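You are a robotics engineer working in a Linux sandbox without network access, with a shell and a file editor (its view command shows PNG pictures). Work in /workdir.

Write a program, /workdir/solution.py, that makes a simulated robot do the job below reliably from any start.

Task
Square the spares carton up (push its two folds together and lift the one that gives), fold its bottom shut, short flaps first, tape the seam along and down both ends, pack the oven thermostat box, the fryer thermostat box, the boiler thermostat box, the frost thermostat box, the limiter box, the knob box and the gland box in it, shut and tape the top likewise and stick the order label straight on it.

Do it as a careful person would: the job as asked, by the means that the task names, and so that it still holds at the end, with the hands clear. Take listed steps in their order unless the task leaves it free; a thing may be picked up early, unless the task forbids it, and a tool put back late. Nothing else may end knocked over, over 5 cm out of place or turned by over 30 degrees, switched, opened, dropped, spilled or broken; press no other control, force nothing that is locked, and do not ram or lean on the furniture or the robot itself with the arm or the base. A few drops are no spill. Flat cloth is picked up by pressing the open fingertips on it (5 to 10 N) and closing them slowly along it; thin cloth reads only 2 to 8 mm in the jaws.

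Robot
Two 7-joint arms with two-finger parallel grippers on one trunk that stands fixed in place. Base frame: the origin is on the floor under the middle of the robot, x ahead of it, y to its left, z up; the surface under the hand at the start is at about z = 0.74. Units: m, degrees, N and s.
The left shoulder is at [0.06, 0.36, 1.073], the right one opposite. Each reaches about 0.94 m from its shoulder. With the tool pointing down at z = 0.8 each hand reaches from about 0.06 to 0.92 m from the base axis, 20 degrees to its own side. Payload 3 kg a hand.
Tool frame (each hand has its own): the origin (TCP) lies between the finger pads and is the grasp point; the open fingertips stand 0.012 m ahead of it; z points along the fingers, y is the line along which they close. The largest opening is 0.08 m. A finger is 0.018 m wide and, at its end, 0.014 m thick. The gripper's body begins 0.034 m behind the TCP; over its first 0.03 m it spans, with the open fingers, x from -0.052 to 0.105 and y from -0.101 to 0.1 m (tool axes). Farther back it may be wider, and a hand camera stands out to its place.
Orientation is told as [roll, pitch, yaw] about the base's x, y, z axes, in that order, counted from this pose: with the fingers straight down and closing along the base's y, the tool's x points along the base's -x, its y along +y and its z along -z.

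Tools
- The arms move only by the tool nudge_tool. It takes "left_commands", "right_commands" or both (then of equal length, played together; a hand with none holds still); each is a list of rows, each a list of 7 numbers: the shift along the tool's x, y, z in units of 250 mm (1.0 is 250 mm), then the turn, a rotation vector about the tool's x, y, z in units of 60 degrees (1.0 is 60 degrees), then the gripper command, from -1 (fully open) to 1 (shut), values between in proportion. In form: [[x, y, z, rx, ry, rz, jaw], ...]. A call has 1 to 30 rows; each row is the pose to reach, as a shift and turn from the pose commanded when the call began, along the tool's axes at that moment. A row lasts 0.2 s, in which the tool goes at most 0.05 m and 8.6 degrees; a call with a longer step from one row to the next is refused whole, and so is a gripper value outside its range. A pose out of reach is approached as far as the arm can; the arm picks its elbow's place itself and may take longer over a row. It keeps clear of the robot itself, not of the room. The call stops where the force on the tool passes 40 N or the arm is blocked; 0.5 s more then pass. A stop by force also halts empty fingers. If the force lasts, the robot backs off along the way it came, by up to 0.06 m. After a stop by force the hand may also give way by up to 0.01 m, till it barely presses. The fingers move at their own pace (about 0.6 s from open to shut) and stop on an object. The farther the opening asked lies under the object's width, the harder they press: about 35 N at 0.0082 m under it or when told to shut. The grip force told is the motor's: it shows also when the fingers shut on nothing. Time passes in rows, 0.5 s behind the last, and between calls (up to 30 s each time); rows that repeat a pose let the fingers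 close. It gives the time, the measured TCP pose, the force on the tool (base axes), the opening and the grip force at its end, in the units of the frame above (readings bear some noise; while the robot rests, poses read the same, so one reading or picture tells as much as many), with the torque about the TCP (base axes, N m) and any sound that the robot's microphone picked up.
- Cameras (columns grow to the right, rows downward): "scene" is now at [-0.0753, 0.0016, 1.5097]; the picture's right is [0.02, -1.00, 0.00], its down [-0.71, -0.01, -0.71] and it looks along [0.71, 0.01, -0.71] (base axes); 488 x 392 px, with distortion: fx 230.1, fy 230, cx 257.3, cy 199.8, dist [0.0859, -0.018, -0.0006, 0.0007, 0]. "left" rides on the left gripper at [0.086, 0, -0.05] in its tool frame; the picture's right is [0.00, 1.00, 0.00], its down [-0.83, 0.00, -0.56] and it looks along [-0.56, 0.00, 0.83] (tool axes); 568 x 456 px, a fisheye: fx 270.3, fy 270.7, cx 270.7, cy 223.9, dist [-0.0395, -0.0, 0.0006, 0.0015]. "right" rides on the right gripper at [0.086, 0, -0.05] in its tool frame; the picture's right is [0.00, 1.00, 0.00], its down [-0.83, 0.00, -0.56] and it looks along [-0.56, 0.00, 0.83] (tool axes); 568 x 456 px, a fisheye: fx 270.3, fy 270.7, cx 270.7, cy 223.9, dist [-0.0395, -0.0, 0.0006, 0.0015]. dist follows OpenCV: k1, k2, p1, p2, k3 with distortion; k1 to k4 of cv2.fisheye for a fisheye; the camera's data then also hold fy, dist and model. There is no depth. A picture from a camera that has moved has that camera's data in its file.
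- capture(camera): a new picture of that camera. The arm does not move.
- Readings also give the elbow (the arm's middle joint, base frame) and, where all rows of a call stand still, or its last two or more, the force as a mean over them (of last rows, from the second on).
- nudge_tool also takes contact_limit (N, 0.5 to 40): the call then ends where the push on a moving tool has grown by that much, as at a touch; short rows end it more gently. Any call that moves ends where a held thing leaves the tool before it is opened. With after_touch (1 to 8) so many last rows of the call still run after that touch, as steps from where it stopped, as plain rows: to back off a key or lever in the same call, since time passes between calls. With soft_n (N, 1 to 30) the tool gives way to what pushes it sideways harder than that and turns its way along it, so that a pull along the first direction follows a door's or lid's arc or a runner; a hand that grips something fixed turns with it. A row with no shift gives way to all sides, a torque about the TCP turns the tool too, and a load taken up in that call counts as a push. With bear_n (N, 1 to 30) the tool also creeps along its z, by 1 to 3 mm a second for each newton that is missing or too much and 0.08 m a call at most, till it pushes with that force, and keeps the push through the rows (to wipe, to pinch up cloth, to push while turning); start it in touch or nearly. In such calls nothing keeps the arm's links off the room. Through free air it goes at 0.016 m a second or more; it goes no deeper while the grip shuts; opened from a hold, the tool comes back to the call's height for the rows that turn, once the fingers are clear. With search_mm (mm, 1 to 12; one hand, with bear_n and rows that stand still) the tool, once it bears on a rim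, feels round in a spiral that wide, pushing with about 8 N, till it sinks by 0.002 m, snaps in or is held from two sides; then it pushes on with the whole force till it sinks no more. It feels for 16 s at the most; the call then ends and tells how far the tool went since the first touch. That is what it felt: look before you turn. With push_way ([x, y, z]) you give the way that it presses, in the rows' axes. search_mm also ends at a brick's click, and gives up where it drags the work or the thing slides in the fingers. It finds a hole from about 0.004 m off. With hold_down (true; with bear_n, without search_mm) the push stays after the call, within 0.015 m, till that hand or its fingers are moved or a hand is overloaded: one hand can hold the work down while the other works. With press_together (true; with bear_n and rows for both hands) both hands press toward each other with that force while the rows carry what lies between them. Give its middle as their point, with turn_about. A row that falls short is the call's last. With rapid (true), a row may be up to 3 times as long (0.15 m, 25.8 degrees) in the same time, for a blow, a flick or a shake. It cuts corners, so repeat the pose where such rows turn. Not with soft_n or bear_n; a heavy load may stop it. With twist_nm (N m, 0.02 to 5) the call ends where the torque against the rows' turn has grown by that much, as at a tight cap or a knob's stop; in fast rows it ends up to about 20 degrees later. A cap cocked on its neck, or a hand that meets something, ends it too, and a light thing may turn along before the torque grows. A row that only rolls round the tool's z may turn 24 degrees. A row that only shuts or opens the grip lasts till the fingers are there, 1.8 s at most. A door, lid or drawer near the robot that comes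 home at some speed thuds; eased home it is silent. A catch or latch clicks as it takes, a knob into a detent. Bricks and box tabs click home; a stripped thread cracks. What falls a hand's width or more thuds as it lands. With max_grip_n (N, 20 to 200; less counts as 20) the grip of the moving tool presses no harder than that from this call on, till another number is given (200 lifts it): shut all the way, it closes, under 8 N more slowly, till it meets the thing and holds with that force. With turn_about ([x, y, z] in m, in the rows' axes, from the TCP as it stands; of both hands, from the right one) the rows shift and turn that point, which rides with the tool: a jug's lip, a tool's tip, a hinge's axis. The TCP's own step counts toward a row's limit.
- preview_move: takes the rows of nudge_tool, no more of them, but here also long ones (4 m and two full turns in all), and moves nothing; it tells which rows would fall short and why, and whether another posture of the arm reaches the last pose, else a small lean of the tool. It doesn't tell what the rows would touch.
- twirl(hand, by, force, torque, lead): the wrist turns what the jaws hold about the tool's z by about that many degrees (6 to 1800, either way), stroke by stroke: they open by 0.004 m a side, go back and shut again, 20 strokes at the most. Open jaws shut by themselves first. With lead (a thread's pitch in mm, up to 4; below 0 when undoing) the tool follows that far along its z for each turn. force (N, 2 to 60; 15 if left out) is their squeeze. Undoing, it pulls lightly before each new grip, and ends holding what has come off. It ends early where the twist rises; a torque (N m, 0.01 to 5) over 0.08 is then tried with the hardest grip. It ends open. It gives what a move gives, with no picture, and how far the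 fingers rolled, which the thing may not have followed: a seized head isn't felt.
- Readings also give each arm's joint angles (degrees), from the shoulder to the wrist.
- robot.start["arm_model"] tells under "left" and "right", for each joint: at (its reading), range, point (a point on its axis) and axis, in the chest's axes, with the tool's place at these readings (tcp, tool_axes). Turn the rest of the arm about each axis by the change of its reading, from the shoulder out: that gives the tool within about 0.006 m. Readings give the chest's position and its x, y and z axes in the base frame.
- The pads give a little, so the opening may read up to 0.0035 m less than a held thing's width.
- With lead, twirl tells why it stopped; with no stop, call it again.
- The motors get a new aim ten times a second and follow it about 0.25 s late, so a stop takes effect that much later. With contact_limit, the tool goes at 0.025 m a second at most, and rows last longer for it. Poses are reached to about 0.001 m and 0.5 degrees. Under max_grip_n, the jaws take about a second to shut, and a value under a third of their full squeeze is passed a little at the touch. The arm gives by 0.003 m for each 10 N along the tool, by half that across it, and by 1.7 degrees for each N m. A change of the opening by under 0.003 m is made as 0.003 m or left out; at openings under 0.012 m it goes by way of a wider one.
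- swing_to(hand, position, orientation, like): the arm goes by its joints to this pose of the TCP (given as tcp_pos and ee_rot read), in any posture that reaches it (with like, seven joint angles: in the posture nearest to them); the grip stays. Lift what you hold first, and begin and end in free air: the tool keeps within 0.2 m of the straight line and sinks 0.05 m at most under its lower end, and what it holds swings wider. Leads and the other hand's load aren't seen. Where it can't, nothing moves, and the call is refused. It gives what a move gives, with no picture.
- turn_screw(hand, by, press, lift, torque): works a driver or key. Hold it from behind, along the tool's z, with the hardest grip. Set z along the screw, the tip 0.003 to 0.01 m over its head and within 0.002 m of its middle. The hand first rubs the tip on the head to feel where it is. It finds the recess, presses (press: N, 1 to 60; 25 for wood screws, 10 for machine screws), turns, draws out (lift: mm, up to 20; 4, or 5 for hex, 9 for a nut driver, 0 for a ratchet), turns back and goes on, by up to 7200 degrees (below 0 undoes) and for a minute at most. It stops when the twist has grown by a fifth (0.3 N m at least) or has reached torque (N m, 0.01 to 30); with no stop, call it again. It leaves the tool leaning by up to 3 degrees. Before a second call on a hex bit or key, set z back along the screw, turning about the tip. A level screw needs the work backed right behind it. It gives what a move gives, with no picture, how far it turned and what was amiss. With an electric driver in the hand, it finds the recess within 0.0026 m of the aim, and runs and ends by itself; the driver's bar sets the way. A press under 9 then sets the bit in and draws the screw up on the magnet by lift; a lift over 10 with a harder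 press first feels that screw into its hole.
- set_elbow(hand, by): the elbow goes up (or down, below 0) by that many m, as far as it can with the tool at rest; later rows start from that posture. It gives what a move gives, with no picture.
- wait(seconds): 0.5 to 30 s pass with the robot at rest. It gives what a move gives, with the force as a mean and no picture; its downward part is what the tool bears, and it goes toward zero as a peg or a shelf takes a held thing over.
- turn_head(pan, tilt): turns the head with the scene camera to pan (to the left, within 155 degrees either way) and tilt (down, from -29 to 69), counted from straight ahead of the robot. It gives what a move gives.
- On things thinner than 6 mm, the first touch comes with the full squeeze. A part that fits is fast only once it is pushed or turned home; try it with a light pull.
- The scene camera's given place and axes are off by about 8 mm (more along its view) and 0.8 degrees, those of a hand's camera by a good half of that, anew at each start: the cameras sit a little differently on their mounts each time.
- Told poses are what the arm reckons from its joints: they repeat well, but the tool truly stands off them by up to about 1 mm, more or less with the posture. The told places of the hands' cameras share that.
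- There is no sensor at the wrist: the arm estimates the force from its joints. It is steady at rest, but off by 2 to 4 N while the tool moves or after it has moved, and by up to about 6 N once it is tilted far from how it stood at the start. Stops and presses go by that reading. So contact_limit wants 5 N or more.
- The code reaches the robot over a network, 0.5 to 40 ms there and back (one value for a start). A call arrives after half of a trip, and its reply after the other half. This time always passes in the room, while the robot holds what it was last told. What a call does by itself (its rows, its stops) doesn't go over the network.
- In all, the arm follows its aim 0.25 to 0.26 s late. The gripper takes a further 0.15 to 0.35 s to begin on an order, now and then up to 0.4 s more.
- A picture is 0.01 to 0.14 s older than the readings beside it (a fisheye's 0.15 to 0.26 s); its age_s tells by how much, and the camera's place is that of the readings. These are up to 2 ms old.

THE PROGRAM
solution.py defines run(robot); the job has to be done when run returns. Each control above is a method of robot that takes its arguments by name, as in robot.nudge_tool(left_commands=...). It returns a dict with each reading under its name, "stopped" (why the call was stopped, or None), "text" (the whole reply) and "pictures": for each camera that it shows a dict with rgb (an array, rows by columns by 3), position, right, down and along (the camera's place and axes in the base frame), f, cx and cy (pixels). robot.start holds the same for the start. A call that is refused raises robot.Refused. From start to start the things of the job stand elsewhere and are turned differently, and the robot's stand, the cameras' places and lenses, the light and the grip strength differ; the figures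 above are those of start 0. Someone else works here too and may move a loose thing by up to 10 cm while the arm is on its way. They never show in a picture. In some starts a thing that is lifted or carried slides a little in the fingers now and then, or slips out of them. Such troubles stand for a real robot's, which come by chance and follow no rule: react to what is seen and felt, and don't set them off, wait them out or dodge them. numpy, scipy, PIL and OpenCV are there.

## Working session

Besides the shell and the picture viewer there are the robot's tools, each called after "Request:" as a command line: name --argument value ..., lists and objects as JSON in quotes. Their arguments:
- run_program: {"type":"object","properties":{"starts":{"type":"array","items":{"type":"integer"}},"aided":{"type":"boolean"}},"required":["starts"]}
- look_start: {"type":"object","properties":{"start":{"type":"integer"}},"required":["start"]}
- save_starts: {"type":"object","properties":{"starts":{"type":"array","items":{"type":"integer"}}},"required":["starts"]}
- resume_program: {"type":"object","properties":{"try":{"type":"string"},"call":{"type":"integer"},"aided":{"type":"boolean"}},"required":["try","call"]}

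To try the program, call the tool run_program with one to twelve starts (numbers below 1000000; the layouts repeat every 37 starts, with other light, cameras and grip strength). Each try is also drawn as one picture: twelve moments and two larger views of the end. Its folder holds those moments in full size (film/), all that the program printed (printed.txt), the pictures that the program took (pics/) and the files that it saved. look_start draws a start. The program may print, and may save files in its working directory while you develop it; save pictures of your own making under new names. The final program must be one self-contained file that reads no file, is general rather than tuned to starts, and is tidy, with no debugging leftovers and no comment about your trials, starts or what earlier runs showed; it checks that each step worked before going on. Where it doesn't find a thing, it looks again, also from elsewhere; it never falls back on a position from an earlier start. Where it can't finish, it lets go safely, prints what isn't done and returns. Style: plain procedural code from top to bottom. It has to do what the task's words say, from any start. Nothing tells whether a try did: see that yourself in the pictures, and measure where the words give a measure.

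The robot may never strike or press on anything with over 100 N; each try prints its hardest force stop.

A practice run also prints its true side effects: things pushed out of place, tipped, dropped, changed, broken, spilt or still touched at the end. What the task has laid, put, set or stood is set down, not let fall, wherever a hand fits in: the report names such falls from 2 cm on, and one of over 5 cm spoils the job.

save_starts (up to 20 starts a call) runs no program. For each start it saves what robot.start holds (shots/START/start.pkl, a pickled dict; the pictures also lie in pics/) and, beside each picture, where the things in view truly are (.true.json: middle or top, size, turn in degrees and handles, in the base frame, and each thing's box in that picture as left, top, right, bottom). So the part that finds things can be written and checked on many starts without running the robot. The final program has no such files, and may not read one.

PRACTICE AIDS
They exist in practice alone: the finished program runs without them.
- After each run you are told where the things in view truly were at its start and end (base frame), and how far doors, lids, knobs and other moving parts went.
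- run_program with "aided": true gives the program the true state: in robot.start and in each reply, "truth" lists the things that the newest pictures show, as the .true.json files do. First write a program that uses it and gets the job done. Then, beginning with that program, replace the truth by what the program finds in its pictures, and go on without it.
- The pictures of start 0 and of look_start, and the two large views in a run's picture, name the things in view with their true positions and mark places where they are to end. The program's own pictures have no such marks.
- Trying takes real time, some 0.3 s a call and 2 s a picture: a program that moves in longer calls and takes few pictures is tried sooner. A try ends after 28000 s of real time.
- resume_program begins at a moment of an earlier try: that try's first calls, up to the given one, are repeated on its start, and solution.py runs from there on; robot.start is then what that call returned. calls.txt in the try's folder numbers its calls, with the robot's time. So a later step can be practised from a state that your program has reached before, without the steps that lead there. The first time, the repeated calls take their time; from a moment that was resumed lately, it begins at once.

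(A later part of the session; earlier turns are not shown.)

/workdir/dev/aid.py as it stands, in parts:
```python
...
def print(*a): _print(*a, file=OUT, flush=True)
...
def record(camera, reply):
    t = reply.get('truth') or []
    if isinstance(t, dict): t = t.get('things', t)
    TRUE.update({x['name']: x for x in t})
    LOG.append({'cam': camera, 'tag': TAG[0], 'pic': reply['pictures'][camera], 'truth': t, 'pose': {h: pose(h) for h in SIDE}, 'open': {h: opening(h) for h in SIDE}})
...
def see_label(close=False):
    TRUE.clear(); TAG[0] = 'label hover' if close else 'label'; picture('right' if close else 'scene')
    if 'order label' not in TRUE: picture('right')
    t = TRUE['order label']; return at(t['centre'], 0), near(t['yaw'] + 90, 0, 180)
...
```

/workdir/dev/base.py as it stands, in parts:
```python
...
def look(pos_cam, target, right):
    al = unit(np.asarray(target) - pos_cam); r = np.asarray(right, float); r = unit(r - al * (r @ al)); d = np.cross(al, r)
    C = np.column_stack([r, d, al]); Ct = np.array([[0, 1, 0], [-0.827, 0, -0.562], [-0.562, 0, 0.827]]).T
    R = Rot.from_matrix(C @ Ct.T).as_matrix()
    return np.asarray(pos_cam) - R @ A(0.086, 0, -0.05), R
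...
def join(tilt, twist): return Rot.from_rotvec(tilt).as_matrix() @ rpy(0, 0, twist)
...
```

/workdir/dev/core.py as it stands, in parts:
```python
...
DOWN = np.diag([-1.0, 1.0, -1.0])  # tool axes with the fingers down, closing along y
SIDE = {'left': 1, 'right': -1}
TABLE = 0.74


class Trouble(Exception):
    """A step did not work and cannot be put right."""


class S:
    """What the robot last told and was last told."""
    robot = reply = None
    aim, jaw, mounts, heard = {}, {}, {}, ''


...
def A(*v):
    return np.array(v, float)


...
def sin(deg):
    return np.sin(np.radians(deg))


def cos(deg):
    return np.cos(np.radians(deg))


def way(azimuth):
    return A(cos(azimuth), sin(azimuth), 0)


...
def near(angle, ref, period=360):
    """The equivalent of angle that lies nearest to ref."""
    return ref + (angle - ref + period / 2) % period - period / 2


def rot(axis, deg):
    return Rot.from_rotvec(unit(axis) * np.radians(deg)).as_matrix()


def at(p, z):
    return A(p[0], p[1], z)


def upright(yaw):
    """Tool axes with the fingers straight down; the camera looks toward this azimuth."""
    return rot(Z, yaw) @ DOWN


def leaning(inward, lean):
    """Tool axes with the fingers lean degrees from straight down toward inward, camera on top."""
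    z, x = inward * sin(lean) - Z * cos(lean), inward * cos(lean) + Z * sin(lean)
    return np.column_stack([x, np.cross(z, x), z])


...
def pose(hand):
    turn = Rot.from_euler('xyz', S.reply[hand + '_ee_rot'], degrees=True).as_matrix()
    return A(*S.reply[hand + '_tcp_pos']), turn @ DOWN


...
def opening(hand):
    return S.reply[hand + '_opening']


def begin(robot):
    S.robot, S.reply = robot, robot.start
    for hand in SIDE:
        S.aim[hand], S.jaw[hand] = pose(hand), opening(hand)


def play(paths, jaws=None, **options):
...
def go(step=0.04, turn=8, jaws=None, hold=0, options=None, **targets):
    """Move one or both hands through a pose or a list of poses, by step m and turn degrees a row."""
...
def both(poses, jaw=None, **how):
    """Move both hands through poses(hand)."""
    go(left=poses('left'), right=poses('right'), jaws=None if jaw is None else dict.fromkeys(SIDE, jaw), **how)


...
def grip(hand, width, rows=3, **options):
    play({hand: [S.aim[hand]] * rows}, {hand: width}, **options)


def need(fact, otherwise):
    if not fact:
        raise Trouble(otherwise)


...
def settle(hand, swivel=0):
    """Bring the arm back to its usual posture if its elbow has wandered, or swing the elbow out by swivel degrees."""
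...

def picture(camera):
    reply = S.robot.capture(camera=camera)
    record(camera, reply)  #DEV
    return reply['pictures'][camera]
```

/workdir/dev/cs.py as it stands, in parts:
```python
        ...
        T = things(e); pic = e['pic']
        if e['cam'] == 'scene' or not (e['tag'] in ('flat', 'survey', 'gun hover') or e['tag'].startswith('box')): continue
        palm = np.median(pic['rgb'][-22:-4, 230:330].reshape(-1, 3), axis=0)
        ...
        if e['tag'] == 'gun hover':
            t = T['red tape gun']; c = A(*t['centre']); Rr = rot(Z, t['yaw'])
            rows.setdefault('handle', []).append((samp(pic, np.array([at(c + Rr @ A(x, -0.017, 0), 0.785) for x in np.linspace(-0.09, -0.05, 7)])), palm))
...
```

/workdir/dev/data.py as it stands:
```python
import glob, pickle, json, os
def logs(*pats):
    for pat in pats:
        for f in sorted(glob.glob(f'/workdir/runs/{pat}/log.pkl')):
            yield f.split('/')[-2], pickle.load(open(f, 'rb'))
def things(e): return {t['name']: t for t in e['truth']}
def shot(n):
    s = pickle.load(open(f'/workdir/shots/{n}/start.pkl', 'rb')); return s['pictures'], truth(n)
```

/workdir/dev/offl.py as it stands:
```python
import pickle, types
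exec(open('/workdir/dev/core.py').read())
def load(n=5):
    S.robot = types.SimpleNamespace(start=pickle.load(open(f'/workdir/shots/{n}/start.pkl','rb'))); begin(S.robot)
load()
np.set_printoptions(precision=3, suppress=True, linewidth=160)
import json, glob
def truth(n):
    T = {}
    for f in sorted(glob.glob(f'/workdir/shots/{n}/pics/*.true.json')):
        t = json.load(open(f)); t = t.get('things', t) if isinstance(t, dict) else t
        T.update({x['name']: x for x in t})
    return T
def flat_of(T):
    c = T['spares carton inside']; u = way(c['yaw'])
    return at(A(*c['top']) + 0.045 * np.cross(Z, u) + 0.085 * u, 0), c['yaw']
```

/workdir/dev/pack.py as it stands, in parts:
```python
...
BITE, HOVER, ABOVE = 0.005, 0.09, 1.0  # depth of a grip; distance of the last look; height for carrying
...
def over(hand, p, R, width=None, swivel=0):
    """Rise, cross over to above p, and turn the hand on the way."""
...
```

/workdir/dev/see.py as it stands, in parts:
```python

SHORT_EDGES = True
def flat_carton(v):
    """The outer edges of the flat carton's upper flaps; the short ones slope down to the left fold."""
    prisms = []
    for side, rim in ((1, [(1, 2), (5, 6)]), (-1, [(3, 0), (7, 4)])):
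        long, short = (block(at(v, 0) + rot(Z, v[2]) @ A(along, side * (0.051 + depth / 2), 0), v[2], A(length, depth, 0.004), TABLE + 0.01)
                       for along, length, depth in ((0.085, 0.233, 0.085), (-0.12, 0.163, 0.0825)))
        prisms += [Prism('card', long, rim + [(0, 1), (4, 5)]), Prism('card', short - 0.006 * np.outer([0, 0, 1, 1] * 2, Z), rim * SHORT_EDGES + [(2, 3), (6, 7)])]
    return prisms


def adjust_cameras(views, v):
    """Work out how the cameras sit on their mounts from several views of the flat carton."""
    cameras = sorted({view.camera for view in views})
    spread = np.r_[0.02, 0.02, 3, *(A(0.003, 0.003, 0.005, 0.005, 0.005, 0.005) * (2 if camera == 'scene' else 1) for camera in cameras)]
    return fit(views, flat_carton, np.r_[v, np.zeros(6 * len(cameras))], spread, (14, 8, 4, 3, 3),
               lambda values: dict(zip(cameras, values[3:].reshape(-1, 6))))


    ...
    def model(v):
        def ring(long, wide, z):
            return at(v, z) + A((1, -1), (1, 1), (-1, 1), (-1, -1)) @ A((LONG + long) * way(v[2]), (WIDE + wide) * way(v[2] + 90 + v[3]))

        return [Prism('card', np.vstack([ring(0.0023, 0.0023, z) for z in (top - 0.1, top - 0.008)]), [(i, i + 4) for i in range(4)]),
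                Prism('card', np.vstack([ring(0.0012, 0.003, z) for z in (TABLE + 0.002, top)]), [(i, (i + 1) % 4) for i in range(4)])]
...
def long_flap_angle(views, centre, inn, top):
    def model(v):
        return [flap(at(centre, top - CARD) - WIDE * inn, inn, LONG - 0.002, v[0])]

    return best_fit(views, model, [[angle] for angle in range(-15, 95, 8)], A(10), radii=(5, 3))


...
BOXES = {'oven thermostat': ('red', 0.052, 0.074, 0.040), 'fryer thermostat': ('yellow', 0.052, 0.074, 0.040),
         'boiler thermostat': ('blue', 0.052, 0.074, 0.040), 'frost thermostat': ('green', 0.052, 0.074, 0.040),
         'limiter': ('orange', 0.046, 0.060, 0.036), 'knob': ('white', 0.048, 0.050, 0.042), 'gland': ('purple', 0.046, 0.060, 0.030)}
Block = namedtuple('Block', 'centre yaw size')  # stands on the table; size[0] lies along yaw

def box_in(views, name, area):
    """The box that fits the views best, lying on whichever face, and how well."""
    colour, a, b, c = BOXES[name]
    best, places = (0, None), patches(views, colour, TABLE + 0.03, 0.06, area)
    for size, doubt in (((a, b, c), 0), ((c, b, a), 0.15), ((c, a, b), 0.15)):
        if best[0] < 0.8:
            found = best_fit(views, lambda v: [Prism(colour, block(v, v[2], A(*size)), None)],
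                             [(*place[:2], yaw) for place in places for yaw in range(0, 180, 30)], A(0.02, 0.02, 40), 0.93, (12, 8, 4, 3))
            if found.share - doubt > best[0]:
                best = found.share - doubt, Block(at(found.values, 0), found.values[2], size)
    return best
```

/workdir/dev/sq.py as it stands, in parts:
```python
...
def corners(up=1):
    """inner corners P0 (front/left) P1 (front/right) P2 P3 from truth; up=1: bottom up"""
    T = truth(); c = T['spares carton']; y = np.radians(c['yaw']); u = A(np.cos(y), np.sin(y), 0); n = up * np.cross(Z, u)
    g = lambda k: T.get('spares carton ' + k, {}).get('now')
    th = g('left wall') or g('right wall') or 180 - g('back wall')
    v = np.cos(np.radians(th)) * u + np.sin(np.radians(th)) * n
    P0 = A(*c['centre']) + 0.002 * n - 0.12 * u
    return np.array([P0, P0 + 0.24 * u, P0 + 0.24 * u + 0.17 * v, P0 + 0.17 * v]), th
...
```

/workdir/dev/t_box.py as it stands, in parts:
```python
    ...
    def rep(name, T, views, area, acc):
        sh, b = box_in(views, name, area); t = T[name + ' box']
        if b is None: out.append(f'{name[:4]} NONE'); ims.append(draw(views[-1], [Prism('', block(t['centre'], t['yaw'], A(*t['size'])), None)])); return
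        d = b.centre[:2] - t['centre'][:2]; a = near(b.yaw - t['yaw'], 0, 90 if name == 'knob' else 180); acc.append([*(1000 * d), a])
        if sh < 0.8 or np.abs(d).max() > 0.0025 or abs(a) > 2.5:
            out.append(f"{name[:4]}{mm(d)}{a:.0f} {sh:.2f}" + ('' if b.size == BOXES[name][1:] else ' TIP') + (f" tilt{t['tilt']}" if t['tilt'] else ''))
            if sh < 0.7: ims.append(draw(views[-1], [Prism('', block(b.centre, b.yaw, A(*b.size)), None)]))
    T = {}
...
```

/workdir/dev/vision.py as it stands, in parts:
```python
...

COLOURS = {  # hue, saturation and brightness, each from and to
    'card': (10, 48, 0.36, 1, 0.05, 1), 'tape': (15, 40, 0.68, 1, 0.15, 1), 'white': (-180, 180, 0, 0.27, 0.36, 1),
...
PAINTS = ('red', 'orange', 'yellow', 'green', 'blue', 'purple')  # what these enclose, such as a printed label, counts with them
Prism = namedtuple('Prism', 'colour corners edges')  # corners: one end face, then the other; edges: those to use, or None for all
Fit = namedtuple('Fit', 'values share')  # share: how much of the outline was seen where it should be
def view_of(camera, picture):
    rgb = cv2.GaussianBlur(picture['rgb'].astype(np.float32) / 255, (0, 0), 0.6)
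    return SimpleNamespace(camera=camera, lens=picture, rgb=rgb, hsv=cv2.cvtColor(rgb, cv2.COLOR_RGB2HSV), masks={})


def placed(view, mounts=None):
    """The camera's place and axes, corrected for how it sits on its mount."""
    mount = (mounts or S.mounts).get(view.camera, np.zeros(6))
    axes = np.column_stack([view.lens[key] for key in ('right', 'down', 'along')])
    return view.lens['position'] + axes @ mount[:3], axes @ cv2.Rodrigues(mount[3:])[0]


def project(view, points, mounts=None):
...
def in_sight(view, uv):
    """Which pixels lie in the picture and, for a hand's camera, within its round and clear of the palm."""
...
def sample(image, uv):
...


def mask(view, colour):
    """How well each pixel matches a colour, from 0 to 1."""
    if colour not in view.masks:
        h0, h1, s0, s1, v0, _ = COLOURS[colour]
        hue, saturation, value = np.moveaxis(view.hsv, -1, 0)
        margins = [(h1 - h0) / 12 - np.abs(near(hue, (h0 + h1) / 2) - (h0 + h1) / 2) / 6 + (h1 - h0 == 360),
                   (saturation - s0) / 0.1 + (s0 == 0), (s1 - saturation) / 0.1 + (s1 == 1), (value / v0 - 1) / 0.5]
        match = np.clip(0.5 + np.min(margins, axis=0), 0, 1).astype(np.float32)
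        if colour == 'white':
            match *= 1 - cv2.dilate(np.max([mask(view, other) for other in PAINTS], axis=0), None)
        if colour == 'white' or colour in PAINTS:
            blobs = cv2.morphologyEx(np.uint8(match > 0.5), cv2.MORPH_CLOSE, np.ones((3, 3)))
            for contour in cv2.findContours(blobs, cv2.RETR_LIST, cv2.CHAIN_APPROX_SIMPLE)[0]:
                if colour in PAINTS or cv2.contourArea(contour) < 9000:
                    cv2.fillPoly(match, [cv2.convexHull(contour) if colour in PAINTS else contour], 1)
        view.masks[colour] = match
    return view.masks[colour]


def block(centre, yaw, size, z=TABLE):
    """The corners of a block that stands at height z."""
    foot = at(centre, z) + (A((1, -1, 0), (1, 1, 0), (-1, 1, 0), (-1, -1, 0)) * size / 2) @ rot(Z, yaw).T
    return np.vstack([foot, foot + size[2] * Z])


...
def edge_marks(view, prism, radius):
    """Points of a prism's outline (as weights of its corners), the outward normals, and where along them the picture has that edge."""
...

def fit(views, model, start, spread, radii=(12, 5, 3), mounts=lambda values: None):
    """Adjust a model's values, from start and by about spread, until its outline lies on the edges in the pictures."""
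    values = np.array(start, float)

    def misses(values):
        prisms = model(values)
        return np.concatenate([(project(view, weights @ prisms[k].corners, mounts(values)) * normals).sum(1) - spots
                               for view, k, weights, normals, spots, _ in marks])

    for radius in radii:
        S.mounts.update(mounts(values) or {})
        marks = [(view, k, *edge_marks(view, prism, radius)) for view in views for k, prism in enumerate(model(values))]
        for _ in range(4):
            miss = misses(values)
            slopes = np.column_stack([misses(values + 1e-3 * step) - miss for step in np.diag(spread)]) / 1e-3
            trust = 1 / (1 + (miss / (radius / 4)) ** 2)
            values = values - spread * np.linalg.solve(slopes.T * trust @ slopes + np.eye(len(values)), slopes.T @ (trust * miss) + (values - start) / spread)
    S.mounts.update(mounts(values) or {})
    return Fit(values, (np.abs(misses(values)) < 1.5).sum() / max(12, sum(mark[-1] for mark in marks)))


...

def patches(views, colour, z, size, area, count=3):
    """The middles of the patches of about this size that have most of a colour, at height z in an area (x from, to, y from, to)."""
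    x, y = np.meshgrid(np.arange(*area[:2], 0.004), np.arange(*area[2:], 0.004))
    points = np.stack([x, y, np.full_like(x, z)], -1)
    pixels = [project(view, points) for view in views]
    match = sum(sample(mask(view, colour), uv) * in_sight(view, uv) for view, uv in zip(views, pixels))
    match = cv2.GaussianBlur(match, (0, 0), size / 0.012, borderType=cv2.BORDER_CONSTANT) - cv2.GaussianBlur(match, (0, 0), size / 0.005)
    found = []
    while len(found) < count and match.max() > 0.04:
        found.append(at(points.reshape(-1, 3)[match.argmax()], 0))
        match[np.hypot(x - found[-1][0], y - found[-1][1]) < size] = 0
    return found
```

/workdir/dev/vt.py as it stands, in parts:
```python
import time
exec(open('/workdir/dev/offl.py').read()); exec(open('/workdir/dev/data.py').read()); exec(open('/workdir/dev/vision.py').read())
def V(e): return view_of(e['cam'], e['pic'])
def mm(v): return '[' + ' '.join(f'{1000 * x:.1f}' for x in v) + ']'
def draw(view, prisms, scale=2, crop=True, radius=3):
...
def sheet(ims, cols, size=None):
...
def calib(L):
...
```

View /workdir/view/a.png

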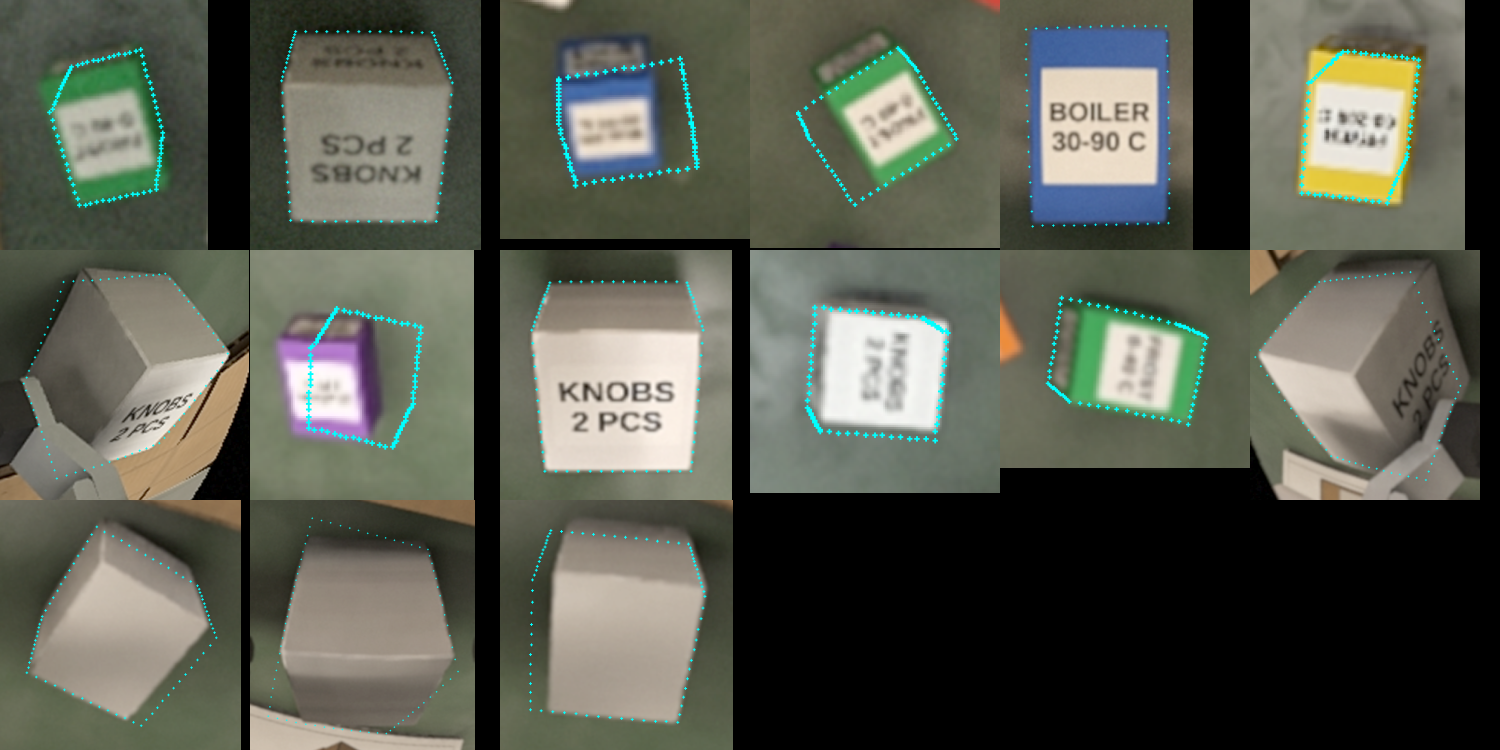

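```bash
cd /workdir/dev; python3 - <<'E'
s=open('vision.py').read()
old=s[s.index("COLOURS = {"):s.index("Prism = namedtuple")]
new='''PAINTS = {'red': (-15, 12, 0.42), 'orange': (14, 28, 0.7), 'yellow': (38, 60, 0.68),  # hue from, to; least saturation
          'green': (118, 155, 0.48), 'blue': (205, 238, 0.45), 'purple': (250, 305, 0.32)}
COLOURS = {'card': (10, 48, 0.36), 'tape': (15, 40, 0.68), **PAINTS}
'''
s=s.replace(old,new)
old=s[s.index("def mask("):s.index("def block(")]
new='''def mask(view, colour):
    """How well each pixel matches a colour, from 0 to 1; white counts in doublings of brightness. A label counts with the paint round it."""
    if colour == 'white':
        view.masks[colour] = np.log2(view.rgb.min(2) + 0.04)
    elif colour not in view.masks:
        (low, high, pale), (hue, saturation, value) = COLOURS[colour], np.moveaxis(view.hsv, -1, 0)
        margins = [((high - low) / 2 - np.abs(near(hue - (low + high) / 2, 0))) / 6, (saturation - pale) / 0.1, (value - 0.06) / 0.03]
        match = view.masks[colour] = np.clip(0.5 + np.min(margins, axis=0), 0, 1).astype(np.float32)
        if colour in PAINTS:
            blobs = cv2.morphologyEx(np.uint8(match > 0.5), cv2.MORPH_CLOSE, np.ones((3, 3)))
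            for contour in cv2.findContours(blobs, cv2.RETR_EXTERNAL, cv2.CHAIN_APPROX_SIMPLE)[0]:
                cv2.fillPoly(match, [cv2.convexHull(contour)], 1)
    return view.masks[colour]


'''
s=s.replace(old,new).replace("    if colour == 'white':\n","    if colour == 'white' and colour not in view.masks:\n")
old=s[s.index("def fit("):s.index("def patches(")]
new='''def fit(views, model, start, spread, reach=0.02, mounts=lambda values: {}):
    """Adjust a model's values, from start and by about spread, until its outline lies on edges found within reach of it."""
    values = np.array(start, float)
    scales = [view.lens['f'] / np.linalg.norm(model(values)[0].corners.mean(0) - view.lens['position']) for view in views]

    def misses(values):
        prisms = model(values)
        return np.concatenate([((project(view, weights @ prisms[k].corners, mounts(values)) * normals).sum(1) - spots) / radius
                               for view, k, radius, weights, normals, spots, _ in marks])

    for within in (reach, reach / 2, reach / 4, 0.002):
        S.mounts.update(mounts(values))
        radii = [max(3, round(within * scale)) for scale in scales]
        marks = [(view, k, radius, *edge_marks(view, prism, radius)) for view, radius in zip(views, radii) for k, prism in enumerate(model(values))]
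        for _ in range(3):
            miss = misses(values)
            slopes = np.column_stack([misses(values + 1e-3 * step) - miss for step in np.diag(spread)]) / 1e-3
            trust = 9 / (1 + (4 * miss) ** 2)
            values = values - spread * np.linalg.solve(slopes.T * trust @ slopes + np.eye(len(values)), slopes.T @ (trust * miss) + (values - start) / spread)
    S.mounts.update(mounts(values))
    return Fit(values, (np.abs(misses(values)) < 0.5).sum() / max(12, sum(mark[-1] for mark in marks)))


def best_fit(views, model, starts, spread, reach=0.02, enough=1):
    """The best of the fits from several starts, or the first that is good enough."""
    best = Fit(None, -1)
    for start in starts:
        best = max(best, fit(views, model, start, spread, reach), key=lambda found: found.share)
        if best.share > enough:
            break
    return best


'''
s=s.replace(old,new)
old=s[s.index("def patches("):]
new='''def patches(views, colour, z, size, area, count=3):
    """The middles of the patches of about this size that stand out most in a colour, at height z in an area (x from, to, y from, to)."""
    x, y = np.meshgrid(np.arange(*area[:2], 0.004), np.arange(*area[2:], 0.004))
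    points, match, found = np.stack([x, y, np.full_like(x, z)], -1), 0, []
    for view in views:
        uv = project(view, points)
        seen = in_sight(view, uv).astype(np.float32)
        if colour == 'white':
            seen *= np.max([sample(mask(view, paint), uv) for paint in PAINTS], axis=0) < 0.5
        inner, outer = (cv2.GaussianBlur(seen * sample(mask(view, colour), uv), (0, 0), sigma) / (cv2.GaussianBlur(seen, (0, 0), sigma) + 1e-6)
                        for sigma in (size / 0.016, size / 0.006))
        match = match + (inner - outer) * cv2.GaussianBlur(seen, (0, 0), size / 0.016)
    while len(found) < count and match.max() > 0.06:
        found.append(at(points.reshape(-1, 3)[match.argmax()], 0))
        match[np.hypot(x - found[-1][0], y - found[-1][1]) < size] = 0
    return found
'''
s=s.replace(old,new)
open('vision.py','w').write(s)
s=open('see.py').read()
s=s.replace("spread, (14, 8, 4, 3, 3),","spread, 0.03,").replace("A(10), radii=(5, 3))","A(10), 0.008)")
old=s[s.index("def box_in("):]
new='''def box_in(views, name, area):
    """The box that fits the views best, lying on whichever face, and how well. Its sides may be too dark to count as its colour."""
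    colour, a, b, c = BOXES[name]
    best, places = (0, None), patches(views, colour, TABLE + 0.035, 0.06, area)
    for (size, doubt), depth in product((((a, b, c), 0), ((c, b, a), 0.15), ((c, a, b), 0.15)), (1, 0.01)):
        if best[0] < 0.93 - doubt:
            found = best_fit(views, lambda v: [Prism(colour, block(v, v[2], A(1, 1, depth) * size, TABLE + (1 - depth) * size[2]), None)],
                             [(*place[:2], yaw) for place in places for yaw in range(0, 180, 30)], A(0.02, 0.02, 40), 0.014, 0.93)
            if found.share - doubt > best[0]:
                best = found.share - doubt, Block(at(found.values, 0), found.values[2], size)
    return best
'''
s=s.replace(old,new)
open('see.py','w').write(s)
E
sed -i "s/t = T\[name + ' box'\]$/t = T[name + ' box']/; s/if sh < 0.7: ims/if sh < 0.7 or np.abs(d).max() > 0.006: ims/; s/np.abs(d).max() > 0.0025/np.abs(d).max() > 0.003/" t_box.py
python3 t_box.py 0 | tail -1; python3 t_box.py 1
```

```text
survey [1.257 1.113 0.592] [2.56  2.542 1.985] hover 38 [0.747 0.879 0.379] [1.773 3.594 2.58 ]
086_start14 0.99 2s | glan[1.1 -1.0]-1 0.78
086_start21 0.94 2s boil[-4.1 -1.5]0 0.76 fros[1.8 -1.8]-1 0.67 | boil[-0.7 1.0]-0 0.77
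086_start3 0.92 3s knob[-1.9 0.8]-3 1.00 glan[-3.0 -0.4]0 1.00 | knob[-12.9 -47.4]28 0.43 TIP knob[0.7 14.7]1 0.59
086_start33 0.98 1s |
076_start0 0.99 1s fros[-2.3 4.6]-0 0.88 |
076_start8 0.93 4s boil[-15.7 -5.0]-90 0.58 TIP | knob[5.3 -12.6]-32 0.61 tilt90 knob[1.3 -1.7]-32 0.80 TIP tilt90 knob[29.1 120.6]-11 0.65 tilt90 knob[0.9 -1.3]-6 0.80 TIP tilt90
survey [1.213 1.147 0.507] [2.512 2.602 1.413] hover 38 [0.811 1.049 0.395] [2.215 5.615 7.796]
```

View /workdir/view/a.png

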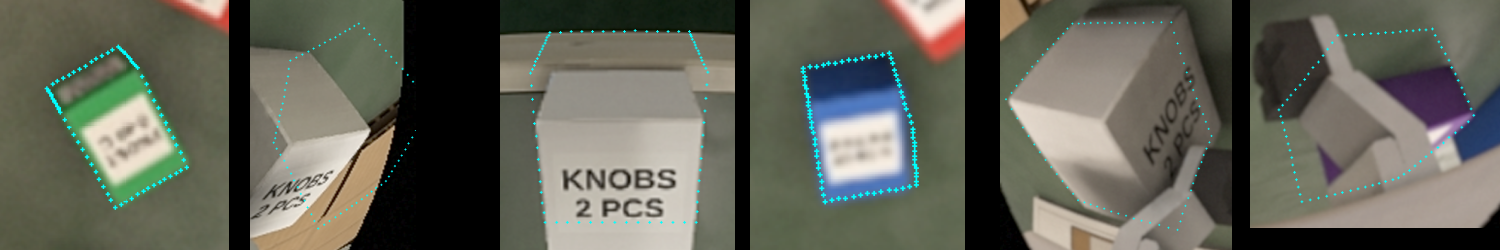

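```bash
cd /workdir/dev; python3 - <<'E'
s=open('vision.py').read()
s=s.replace("        for _ in range(3):\n            miss = misses(values)","        for strict in (1.5, 3, 4):\n            miss = misses(values)").replace("(1 + (4 * miss) ** 2)","(1 + (strict * miss) ** 2)")
open('vision.py','w').write(s)
s=open('see.py').read()
s=s.replace("SHORT_EDGES = True\n","").replace("rim * SHORT_EDGES + ","")
old=s[s.index("def box_in("):]
new='''def box_in(views, name, area, hint=None):
    """The box that fits the views best, lying on whichever face, and how well. Its sides may be too dark to count as its colour."""
    colour, a, b, c = BOXES[name]
    best, places = (0, None), patches(views, colour, TABLE + 0.035, 0.06, area)
    plain = [(*hint.centre[:2], hint.yaw)] * bool(hint) if hint else []
    plain += [(*place[:2], yaw) for place in places for yaw in range(0, 180, 30)]
    shaken = [(*(place + 0.015 * way(aside))[:2], yaw) for place in places[:2] for aside in range(0, 360, 90) for yaw in range(15, 180, 30)]
    for starts, (size, doubt), depth in product((plain, shaken), (((a, b, c), 0), ((c, b, a), 0.15), ((c, a, b), 0.15)), (1, 0.01)):
        if best[0] < (0.93 if starts is plain else 0.85) - doubt:
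            found = best_fit(views, lambda v: [Prism(colour, block(v, v[2], A(1, 1, depth) * size, TABLE + (1 - depth) * size[2]), None)],
                             starts, A(0.02, 0.02, 40), 0.014, 0.93)
            if found.share - doubt > best[0]:
                best = found.share - doubt, Block(at(found.values, 0), found.values[2], size)
    return best


def disc(centre, radius, z):
    ring = at(centre, z) + radius * np.array([way(angle) for angle in range(0, 360, 15)])
    return np.vstack([ring - 0.003 * Z, ring])


def lying_gun(v, d=np.zeros(8)):
    """The red hub and handle of the tape gun, for the place of its grip and its turn."""
    def spot(x, y):
        return at(v, 0) + rot(Z, v[2]) @ A(x, y, 0)

    return [Prism('red', disc(spot(0.078, 0.027), 0.037 + d[0], 0.797), None),
            Prism('red', block(spot(-0.047 + d[1], d[2]), v[2], A(0.13, 0.022 + d[3], 0.022 + d[4]), 0.76), [(1, 2), (2, 3), (3, 0), (5, 6), (6, 7), (7, 4)])]


def label_at(z):
    return lambda v: [Prism('white', block(v, v[2], A(0.114, 0.076, 0.0002), z), None)]
'''
s=s.replace(old,new)
open('see.py','w').write(s)
E
python3 t_box.py 1 | cut -c1-200
cat > t_gun.py <<'E'
exec(open('vt.py').read()); ims = []
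for run, L in logs('086_*', '076_start0', '076_start8'):
    g, m, yaw = calib(L); out = []
    for e in [L[9], L[4]] + [e for e in L if e['tag'] == 'gun hover'][:1]:
        v = V(e); T = things(e)
        if 'red tape gun' not in T: continue
        t = T['red tape gun']; gp = at(A(*t['centre']) + rot(Z, t['yaw']) @ A(-0.042, -0.017, 0), 0)
        f = fit([v], lambda x: lying_gun(x, x[3:]), np.r_[gp[:2], t['yaw'], np.zeros(5)], np.r_[0.02, 0.02, 10, 0.003, 0.003, 1e-5, 0.003, 1e-5], 0.01)
        out.append(f"G{mm(f.values[:2] - gp[:2])} {f.values[2] - t['yaw']:.1f} {mm(f.values[[3, 4, 6]])} {f.share:.2f}")
        if len(ims) < 6: ims.append(draw(v, lying_gun(f.values, f.values[3:]), 3))
        if 'order label' in T and e['tag'] != 'flat':
            t = T['order label']; pl = patches([v], 'white', 0.815, 0.09, (0.45, 0.9, -0.68, -0.2), 2)
            f = best_fit([v], label_at(0.815), [(*p[:2], a) for p in pl for a in range(-60, 61, 30)], A(0.02, 0.02, 30), 0.02)
            out.append(f"L{mm(f.values[:2] - t['centre'][:2])} {near(f.values[2] - t['yaw'] - 90, 0, 180):.1f} {f.share:.2f}")
    print(run, ' '.join(out))
sheet(ims, 6, 380)
E
python3 t_gun.py
```

```text
086_start14 1.00 6s | glan[1.2 -0.5]-1 0.75
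086_start21 0.98 4s boil[-3.2 -1.6]-1 0.76 fros[1.5 -1.2]-0 0.67 knob[0.8 0.4]3 0.96 |
086_start3 0.99 5s knob[-1.6 0.6]-3 1.00 glan[-3.2 -0.7]0 1.00 | knob[-12.8 -61.3]34 0.75
086_start33 0.97 2s glan[0.4 1.8]-1 0.77 |
076_start0 1.00 1s fros[-2.2 4.5]-1 0.88 |
076_start8 0.93 11s | knob[4.6 -12.7]-32 0.62 tilt90 knob[0.7 -0.8]-32 0.81 TIP tilt90 knob[29.1 122.2]-9 0.68 tilt90 knob[0.6 -0.4]-6 0.85 TIP tilt90
survey [1.196 1.185 0.551] [2.266 2.462 1.533] hover 38 [0.644 0.882 0.446] [2.038 2.455 7.136]
086_start14 G[-2.1 -1.0] -0.4 [-0.2 1.4 -0.9] 1.00 L[-1.8 -0.7] -0.5 1.00 G[-0.8 -0.9] -0.4 [-0.5 0.0 -0.1] 1.00 L[-0.4 -0.8] -0.4 1.00
086_start21 G[0.5 -0.3] -0.4 [-0.2 1.4 -1.4] 1.00 L[0.4 0.1] -0.0 0.98 G[-0.2 -1.0] -0.5 [-0.7 0.0 0.2] 1.00 L[0.8 0.2] 0.0 1.00
086_start3 G[-2.3 1.2] -0.6 [0.1 2.2 -2.2] 1.00 L[-0.8 1.9] -0.4 1.00 G[-1.5 0.9] -0.8 [-0.8 -0.0 -0.7] 1.00 L[0.1 2.5] -0.3 1.00
086_start33 G[-0.9 -0.4] -0.1 [-0.2 3.1 -1.3] 1.00 L[1.1 0.3] 0.2 0.97 G[-0.4 0.5] -0.2 [-0.9 0.0 -0.5] 1.00 L[1.9 1.5] 0.1 1.00
076_start0 G[0.3 -0.7] -0.1 [0.1 1.0 -0.8] 1.00 L[1.6 -0.6] -0.5 0.97 G[-1.2 -0.4] -0.4 [-0.8 -0.0 -0.7] 1.00 L[301.5 -54.3] 4.9 0.32
076_start8 G[-1.4 -0.6] -0.8 [-0.1 2.0 -1.8] 1.00 L[-1.7 0.3] -0.6 1.00 G[-1.3 -0.5] 0.1 [-0.9 0.0 -0.4] 1.00 L[-2.0 1.7] -0.7 1.00
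```

View /workdir/view/a.png

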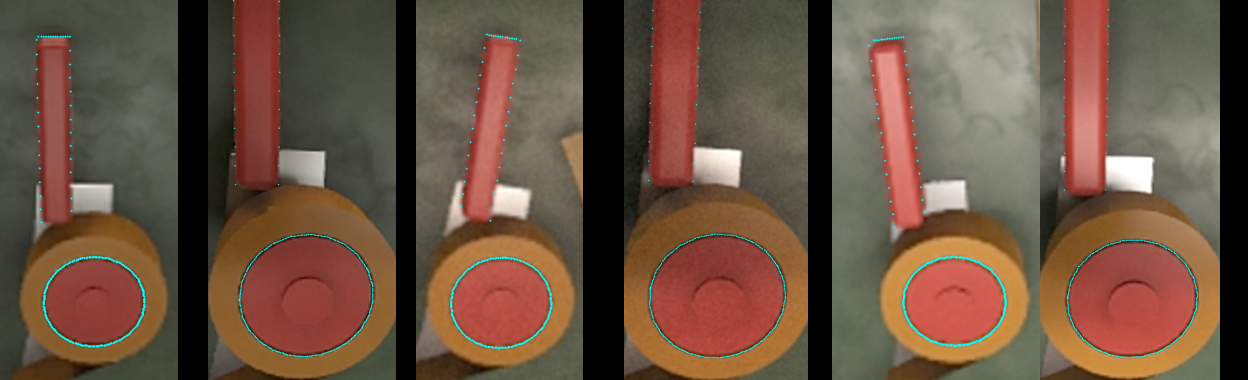

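```bash
cd /workdir/dev; mkdir -p old; mv base.py e?.py g?.py k?.py l?.py m?.py s?.py t?.py v1.py w?.py x1.py q1.py r1.py o1.py off.py gofl.py gunlib.py sq.py p1.py p3.py kin.py lp.py old/ 2>/dev/null; mv old/gl.py old/lv.py old/vt.py . 2>/dev/null; cp job.py pack.py label.py main.py aid.py core.py old/; ls
python3 - <<'E'
s=open('core.py').read()
s=s.replace('''    """What the robot last told and was last told."""
    robot = reply = None
    aim, jaw, mounts, heard = {}, {}, {}, ''
''','''    """What the robot last told and was last told, and where the things of the job were last seen."""
    robot = reply = None
    aim, jaw, mounts, heard = {}, {}, {}, ''
    flat = spot = centre = yaw = top = gun = label = None
    boxes = {}
''')
s=s.replace('''TABLE = 0.74
''','''TABLE, ABOVE = 0.74, 1.0  # heights of the table and for carrying

LONG, WIDE, CARD, FLAP = 0.120, 0.085, 0.004, 0.085  # the carton: half its inside length and width, thickness, length of a flap
BOTTOM_UP, TOP_UP = 0.929, 0.845  # height of its shut upper face, either way up
LABEL_Z = 0.815  # height of the label on its feeder
BOXES = {'oven thermostat': ('red', 0.052, 0.074, 0.040), 'fryer thermostat': ('yellow', 0.052, 0.074, 0.040),
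         'boiler thermostat': ('blue', 0.052, 0.074, 0.040), 'frost thermostat': ('green', 0.052, 0.074, 0.040),
         'limiter': ('orange', 0.046, 0.060, 0.036), 'knob': ('white', 0.048, 0.050, 0.042), 'gland': ('purple', 0.046, 0.060, 0.030)}
Block = namedtuple('Block', 'centre yaw size')  # stands on the table; size[0] lies along yaw
''')
s=s.replace('''    """A step did not work and cannot be put right."""''','''    """A step did not work."""''')
s=s.replace('''        S.aim[hand], S.jaw[hand] = pose(hand), opening(hand)
''','''        S.aim[hand], S.jaw[hand] = pose(hand), opening(hand)
    S.mounts, S.boxes = {}, {}
''')
s=s[:s.index("def picture(camera)")]+'''def over(hand, p, R, width=None, swivel=0, height=ABOVE):
    """Rise, cross over to above p or as near as the arm reaches, and turn the hand on the way."""
    here, turned = S.aim[hand]
    shoulder = A(0.06, 0.36 * SIDE[hand], 0)

    def drawn_in(q):
        arm = at(q, 0) - shoulder
        return at(shoulder + arm * min(1, 0.74 / np.linalg.norm(arm)), height)

    go(**{hand: [(at(here, max(here[2], 0.88)), turned), (drawn_in(here), turned), (drawn_in(p), R)]}, jaws={hand: width} if width else None)
    settle(hand, swivel)


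def park():
    both(lambda hand: [(at(S.aim[hand][0], 1.1), S.aim[hand][1]), (A(0.42, 0.48 * SIDE[hand], 1.1), DOWN)], jaw=0.08)
    for hand in SIDE:
        settle(hand)


def inward(hand, line=Y):
    """The direction along line that leads from this hand's side to the middle."""
    return -SIDE[hand] * line * np.sign(line[1])


def stand_back(aside=0.0):
    """Both hands rise and go to the sides of the working spot, looking at it."""
    def path(hand):
        p, R = S.aim[hand]
        rest, high = at(S.spot + aside, 1.0) - 0.33 * inward(hand), max(p[2], 1.0)
        return [(at(p, high), R), (at(rest, high), leaning(inward(hand), 78)), (rest, leaning(inward(hand), 78))]

    both(path, jaw=0.08, hold=1)
    for hand in SIDE:
        settle(hand)
'''
open('core.py','w').write(s)

s=open('vision.py').read()
s=s.replace('''def placed(''','''def look(*cameras):
    replies = [S.robot.capture(camera=camera) for camera in cameras]
    for camera, reply in zip(cameras, replies): record(camera, reply)  #DEV
    return [view_of(camera, reply['pictures'][camera]) for camera, reply in zip(cameras, replies)]


def look_down(hand, p, yaw=0, height=1.14):
    """The view of an upright hand from above p."""
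    over(hand, p, upright(yaw), 0.08, height=height)
    grip(hand, 0.08, 1)
    return look(hand)


def placed(''',1)
open('vision.py','w').write(s)
E
cat > see.py <<'E'


# ---------------------------------------------------------------- finding the things

def flat_carton(v):
    """The outer edges of the flat carton's upper flaps; the short ones slope down to the left fold."""
    prisms = []
    for side, rim in ((1, [(1, 2), (5, 6)]), (-1, [(3, 0), (7, 4)])):
        long, short = (block(at(v, 0) + rot(Z, v[2]) @ A(along, side * (0.051 + depth / 2), 0), v[2], A(length, depth, CARD), TABLE + 0.01)
                       for along, length, depth in ((0.085, 0.233, 0.085), (-0.12, 0.163, 0.0825)))
        prisms += [Prism('card', long, rim + [(0, 1), (4, 5)]), Prism('card', short - 0.006 * np.outer([0, 0, 1, 1] * 2, Z), [(2, 3), (6, 7)])]
    return prisms


def flat_carton_in(views):
    """The middle and turn of the flat carton, or None."""
    starts = [(*p[:2], yaw) for p in patches(views, 'card', TABLE + 0.01, 0.3, (0.4, 0.92, -0.45, 0.5), 2) for yaw in range(-170, 0, 20)]
    found = best_fit(views, flat_carton, starts, A(0.05, 0.05, 20), 0.05, 0.9)
    return A(*found.values[:2], near(found.values[2], -90, 180)) if found.share > 0.6 else None


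def adjust_cameras(views, flat):
    """Work out from several views of the flat carton how the cameras sit on their mounts, and where it truly lies."""
    cameras = sorted({view.camera for view in views})
    spread = np.r_[0.02, 0.02, 3, np.ravel([A(0.003, 0.003, 0.005, 0.005, 0.005, 0.005) * (2 if camera == 'scene' else 1) for camera in cameras])]
    found = fit(views, flat_carton, np.r_[flat, np.zeros(6 * len(cameras))], spread, 0.035, lambda v: dict(zip(cameras, v[3:].reshape(-1, 6))))
    print('   cameras', round(found.share, 2), *[mm(m) for m in S.mounts.values()])  #DEV
    if found.share < 0.8:
        S.mounts.clear()
        raise Trouble('the views of the flat carton do not agree')
    return found.values[:3]


def standing_carton(v):
    """The upright edges of the walls and the edges that rest on the table, for a place, a turn and a skew."""
    def ring(long, wide, z):
        return at(v, z) + A((1, -1), (1, 1), (-1, 1), (-1, -1)) @ A((LONG + long) * way(v[2]), (WIDE + wide) * way(v[2] + 90 + v[3]))

    return [Prism('card', np.vstack([ring(0.0023, 0.0023, z) for z in (S.top - 0.1, S.top - 0.008)]), [(i, i + 4) for i in range(4)]),
            Prism('card', np.vstack([ring(0.0012, 0.003, z) for z in (TABLE + 0.002, S.top)]), [(i, (i + 1) % 4) for i in range(4)])]


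def see_carton(views, skew=3):
    """Note where the standing carton is in these views; gives its place, turn and skew as they appear, or None."""
    offsets = sorted(product(np.arange(-0.12, 0.13, 0.04), repeat=2), key=lambda offset: np.hypot(*offset))
    starts = [(*(S.centre[:2] + offset), S.yaw + turn, 0) for offset in offsets for turn in (0, 90, 25, -25, 65, -65)]
    found = best_fit(views, standing_carton, starts, A(0.03, 0.03, 15, skew), 0.03, 0.72)
    if found.share > 0.6:
        S.centre, S.yaw = at(found.values, 0), found.values[2] + found.values[3] * (skew < 5 and abs(sin(found.values[2])) > 0.7)
        chk_carton(found)  #DEV
        return found.values


def find_carton(skew=3):
    """Stand back and look at the carton from both sides."""
    for aside in (0, 0.08, -0.08):
        stand_back(aside * X)
        views = look('left', 'right')
        seen = see_carton(views, skew)
        if seen is not None:
            return views, seen
    raise Trouble('the carton is not standing where it should')


def long_flap_angle(views, seen, far):
    """How far the long flap that is away from the robot, or toward it, is folded in."""
    along, inn = way(seen[2]), way(near(seen[2] + 90 + seen[3], 180 * far, 180))

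    def flap(v):
        out, face = inn * sin(v[0]) + Z * cos(v[0]), Z * sin(v[0]) - inn * cos(v[0])
        end = at(seen, S.top - CARD) - WIDE * inn + A(0 * out, FLAP * out, FLAP * out + CARD * face, CARD * face)
        return [Prism('card', np.vstack([end - (LONG - 0.003) * along, end + (LONG - 0.003) * along]), [(0, 1), (2, 3), (4, 5), (6, 7), (1, 5), (2, 6)])]

    return best_fit(views, flap, [[angle] for angle in range(-15, 65, 6)], A(10), 0.008).values[0]


def short_flaps_down(views):
    """Whether each side view has an edge where its short flap ends when it lies level."""
    steps = []
    for view in views:
        inn = inward(view.camera, way(S.yaw))
        strip = np.linspace(-0.015, 0.015, 9)[:, None, None] * np.cross(Z, inn) + np.arange(-0.03, 0.02, 0.002)[:, None] * inn
        colours = np.log(sample(view.rgb, project(view, at(S.centre, S.top - 0.002) + (FLAP - LONG) * inn + strip)) + 0.04)
        steps.append(np.median(np.abs(colours[:, 6:] - colours[:, :-6]).max(axis=(1, 2))))
    print('   shorts', np.round(steps, 2))  #DEV
    return min(steps) > 0.4


def seam_is_taped(views):
    """Whether the seam is covered from end to end by something of a deeper colour than the flaps beside it."""
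    along = way(S.yaw)
    points = at(S.centre, S.top) + np.linspace(-0.11, 0.11, 23)[:, None] * along + A(-0.055, -0.01, 0.01, 0.055)[:, None, None] * np.cross(Z, along)
    depths = [sample(view.hsv[..., 1], project(view, points)) for view in views]
    covered = np.any([depth[1:3].min(0) > np.median(depth[::3]) + 0.08 for depth in depths], axis=0)
    print('   seam', covered.mean(), [np.round([d[1:3].min(), np.median(d[1:3]), np.median(d[::3])], 2) for d in depths])  #DEV
    return covered.mean() > 0.85


def box_model(name, size, depth=1.0):
    """A box's outline down to a share of its height, for its sides may be too dark to show its colour."""
    return lambda v: [Prism(BOXES[name][0], block(v, v[2], A(1, 1, depth) * size, TABLE + (1 - depth) * size[2]), None)]


def box_in(views, name, area):
    """The box that fits the views best within an area, lying on whichever face, and how well it does."""
    colour, a, b, c = BOXES[name]
    best, places, last = (0, None), patches(views, colour, TABLE + 0.035, 0.06, area), S.boxes.get(name)
    plain = ([(*last.centre[:2], last.yaw)] if last else []) + [(*place[:2], yaw) for place in places for yaw in range(0, 180, 30)]
    shaken = [(*(place + 0.015 * way(aside))[:2], yaw) for place in places[:2] for aside in range(0, 360, 90) for yaw in range(15, 180, 30)]
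    for starts, (size, doubt), depth in product((plain, shaken), (((a, b, c), 0), ((c, b, a), 0.15), ((c, a, b), 0.15)), (1, 0.01)):
        if best[0] < (0.93 if starts is plain else 0.8) - doubt:
            found = best_fit(views, box_model(name, size, depth), starts, A(0.02, 0.02, 40), 0.014, 0.93)
            if found.share - doubt > best[0]:
                best = found.share - doubt, Block(at(found.values, 0), found.values[2], size)
    return best


def find_boxes(names):
    """Look down on the left part of the table, from one place after another, until these boxes have been seen well."""
    best = dict.fromkeys(names, (0.5, None))
    for tried, (x, y, yaw) in enumerate(((0.6, 0.32, 0), (0.72, 0.3, -60), (0.55, 0.16, 0), (0.62, 0.5, -100))):
        unsure = [name for name in names if best[name][0] < (0.8 if tried < 2 else 0.62)]
        views = look_down('left', A(x, y, 0), yaw) if unsure else []
        for name in unsure:
            best[name] = max(best[name], box_in(views, name, (0.44, 0.97, -0.2, 0.64)), key=lambda found: found[0])
            chk_box(name, *best[name], 0.005)  #DEV
    for name, (_, box) in best.items():
        need(box, f'the {name} box is not to be seen')
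        S.boxes[name] = box


def lying_gun(v):
    """The red hub and handle of the tape gun, for the place of its grip and its turn."""
    hub, handle = (at(v, 0) + rot(Z, v[2]) @ offset for offset in (A(0.0775, 0.0263, 0.794), A(-0.045, 0, 0)))
    ring = hub + 0.037 * np.array([way(angle) for angle in range(0, 360, 15)])
    return [Prism('red', np.vstack([ring - 0.003 * Z, ring]), None),
            Prism('red', block(handle, v[2], A(0.13, 0.021, 0.022), 0.76), [(1, 2), (2, 3), (3, 0), (5, 6), (6, 7), (7, 4)])]


def gun_in(views):
    """The place of the gun's grip and its turn, or None."""
    hubs = patches(views, 'red', 0.794, 0.08, (0.44, 0.97, -0.62, 0))
    starts = [(*(hub - 0.082 * way(yaw + 19))[:2], yaw) for hub in hubs for yaw in (0, 12, -12, 24, -24, 36, -36, 48, -48)]
    found = best_fit(views, lying_gun, starts, A(0.02, 0.02, 15), 0.015, 0.95)
    if found.share > 0.8:
        chk_gun(found)  #DEV
        return at(found.values, 0), found.values[2]


def label_in(views, z=LABEL_Z, area=(0.45, 0.9, -0.7, -0.22)):
    """The middle of the label and the way its long side runs, or None."""
    starts = [(*p[:2], heading) for p in patches(views, 'white', z, 0.09, area) for heading in (0, 25, -25, 50, -50, 75, -75)]
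    found = best_fit(views, lambda v: [Prism('white', block(v, v[2], A(0.114, 0.076, 0.0002), z), None)], starts, A(0.02, 0.02, 30), 0.02, 0.95)
    if found.share > 0.7:
        chk_label(found)  #DEV
        return at(found.values, 0), near(found.values[2], 0, 180)


def find_on_right(what, thing_in, views):
    """Find a thing in these views, or else by looking down on the right part of the table from other places."""
    found = thing_in(views)
    for x, y, yaw in ((0.6, -0.36, 0), (0.68, -0.25, -30), (0.55, -0.5, 20)):
        found = found or thing_in(look_down('right', A(x, y, 0), yaw))
    need(found, f'the {what} is not to be seen')
    return found
E
```

```text
aid.py
c1.py
cam.py
core.py
cs.py
data.py
gl.py
job.py
label.py
lg.sh
lv.py
m.sh
main.py
mk.sh
mont.py
offl.py
old
p2.py
pack.py
pr.sh
see.py
t_box.py
t_fl.py
t_flat.py
t_gun.py
t_j.py
t_st.py
vision.py
vt.py
```

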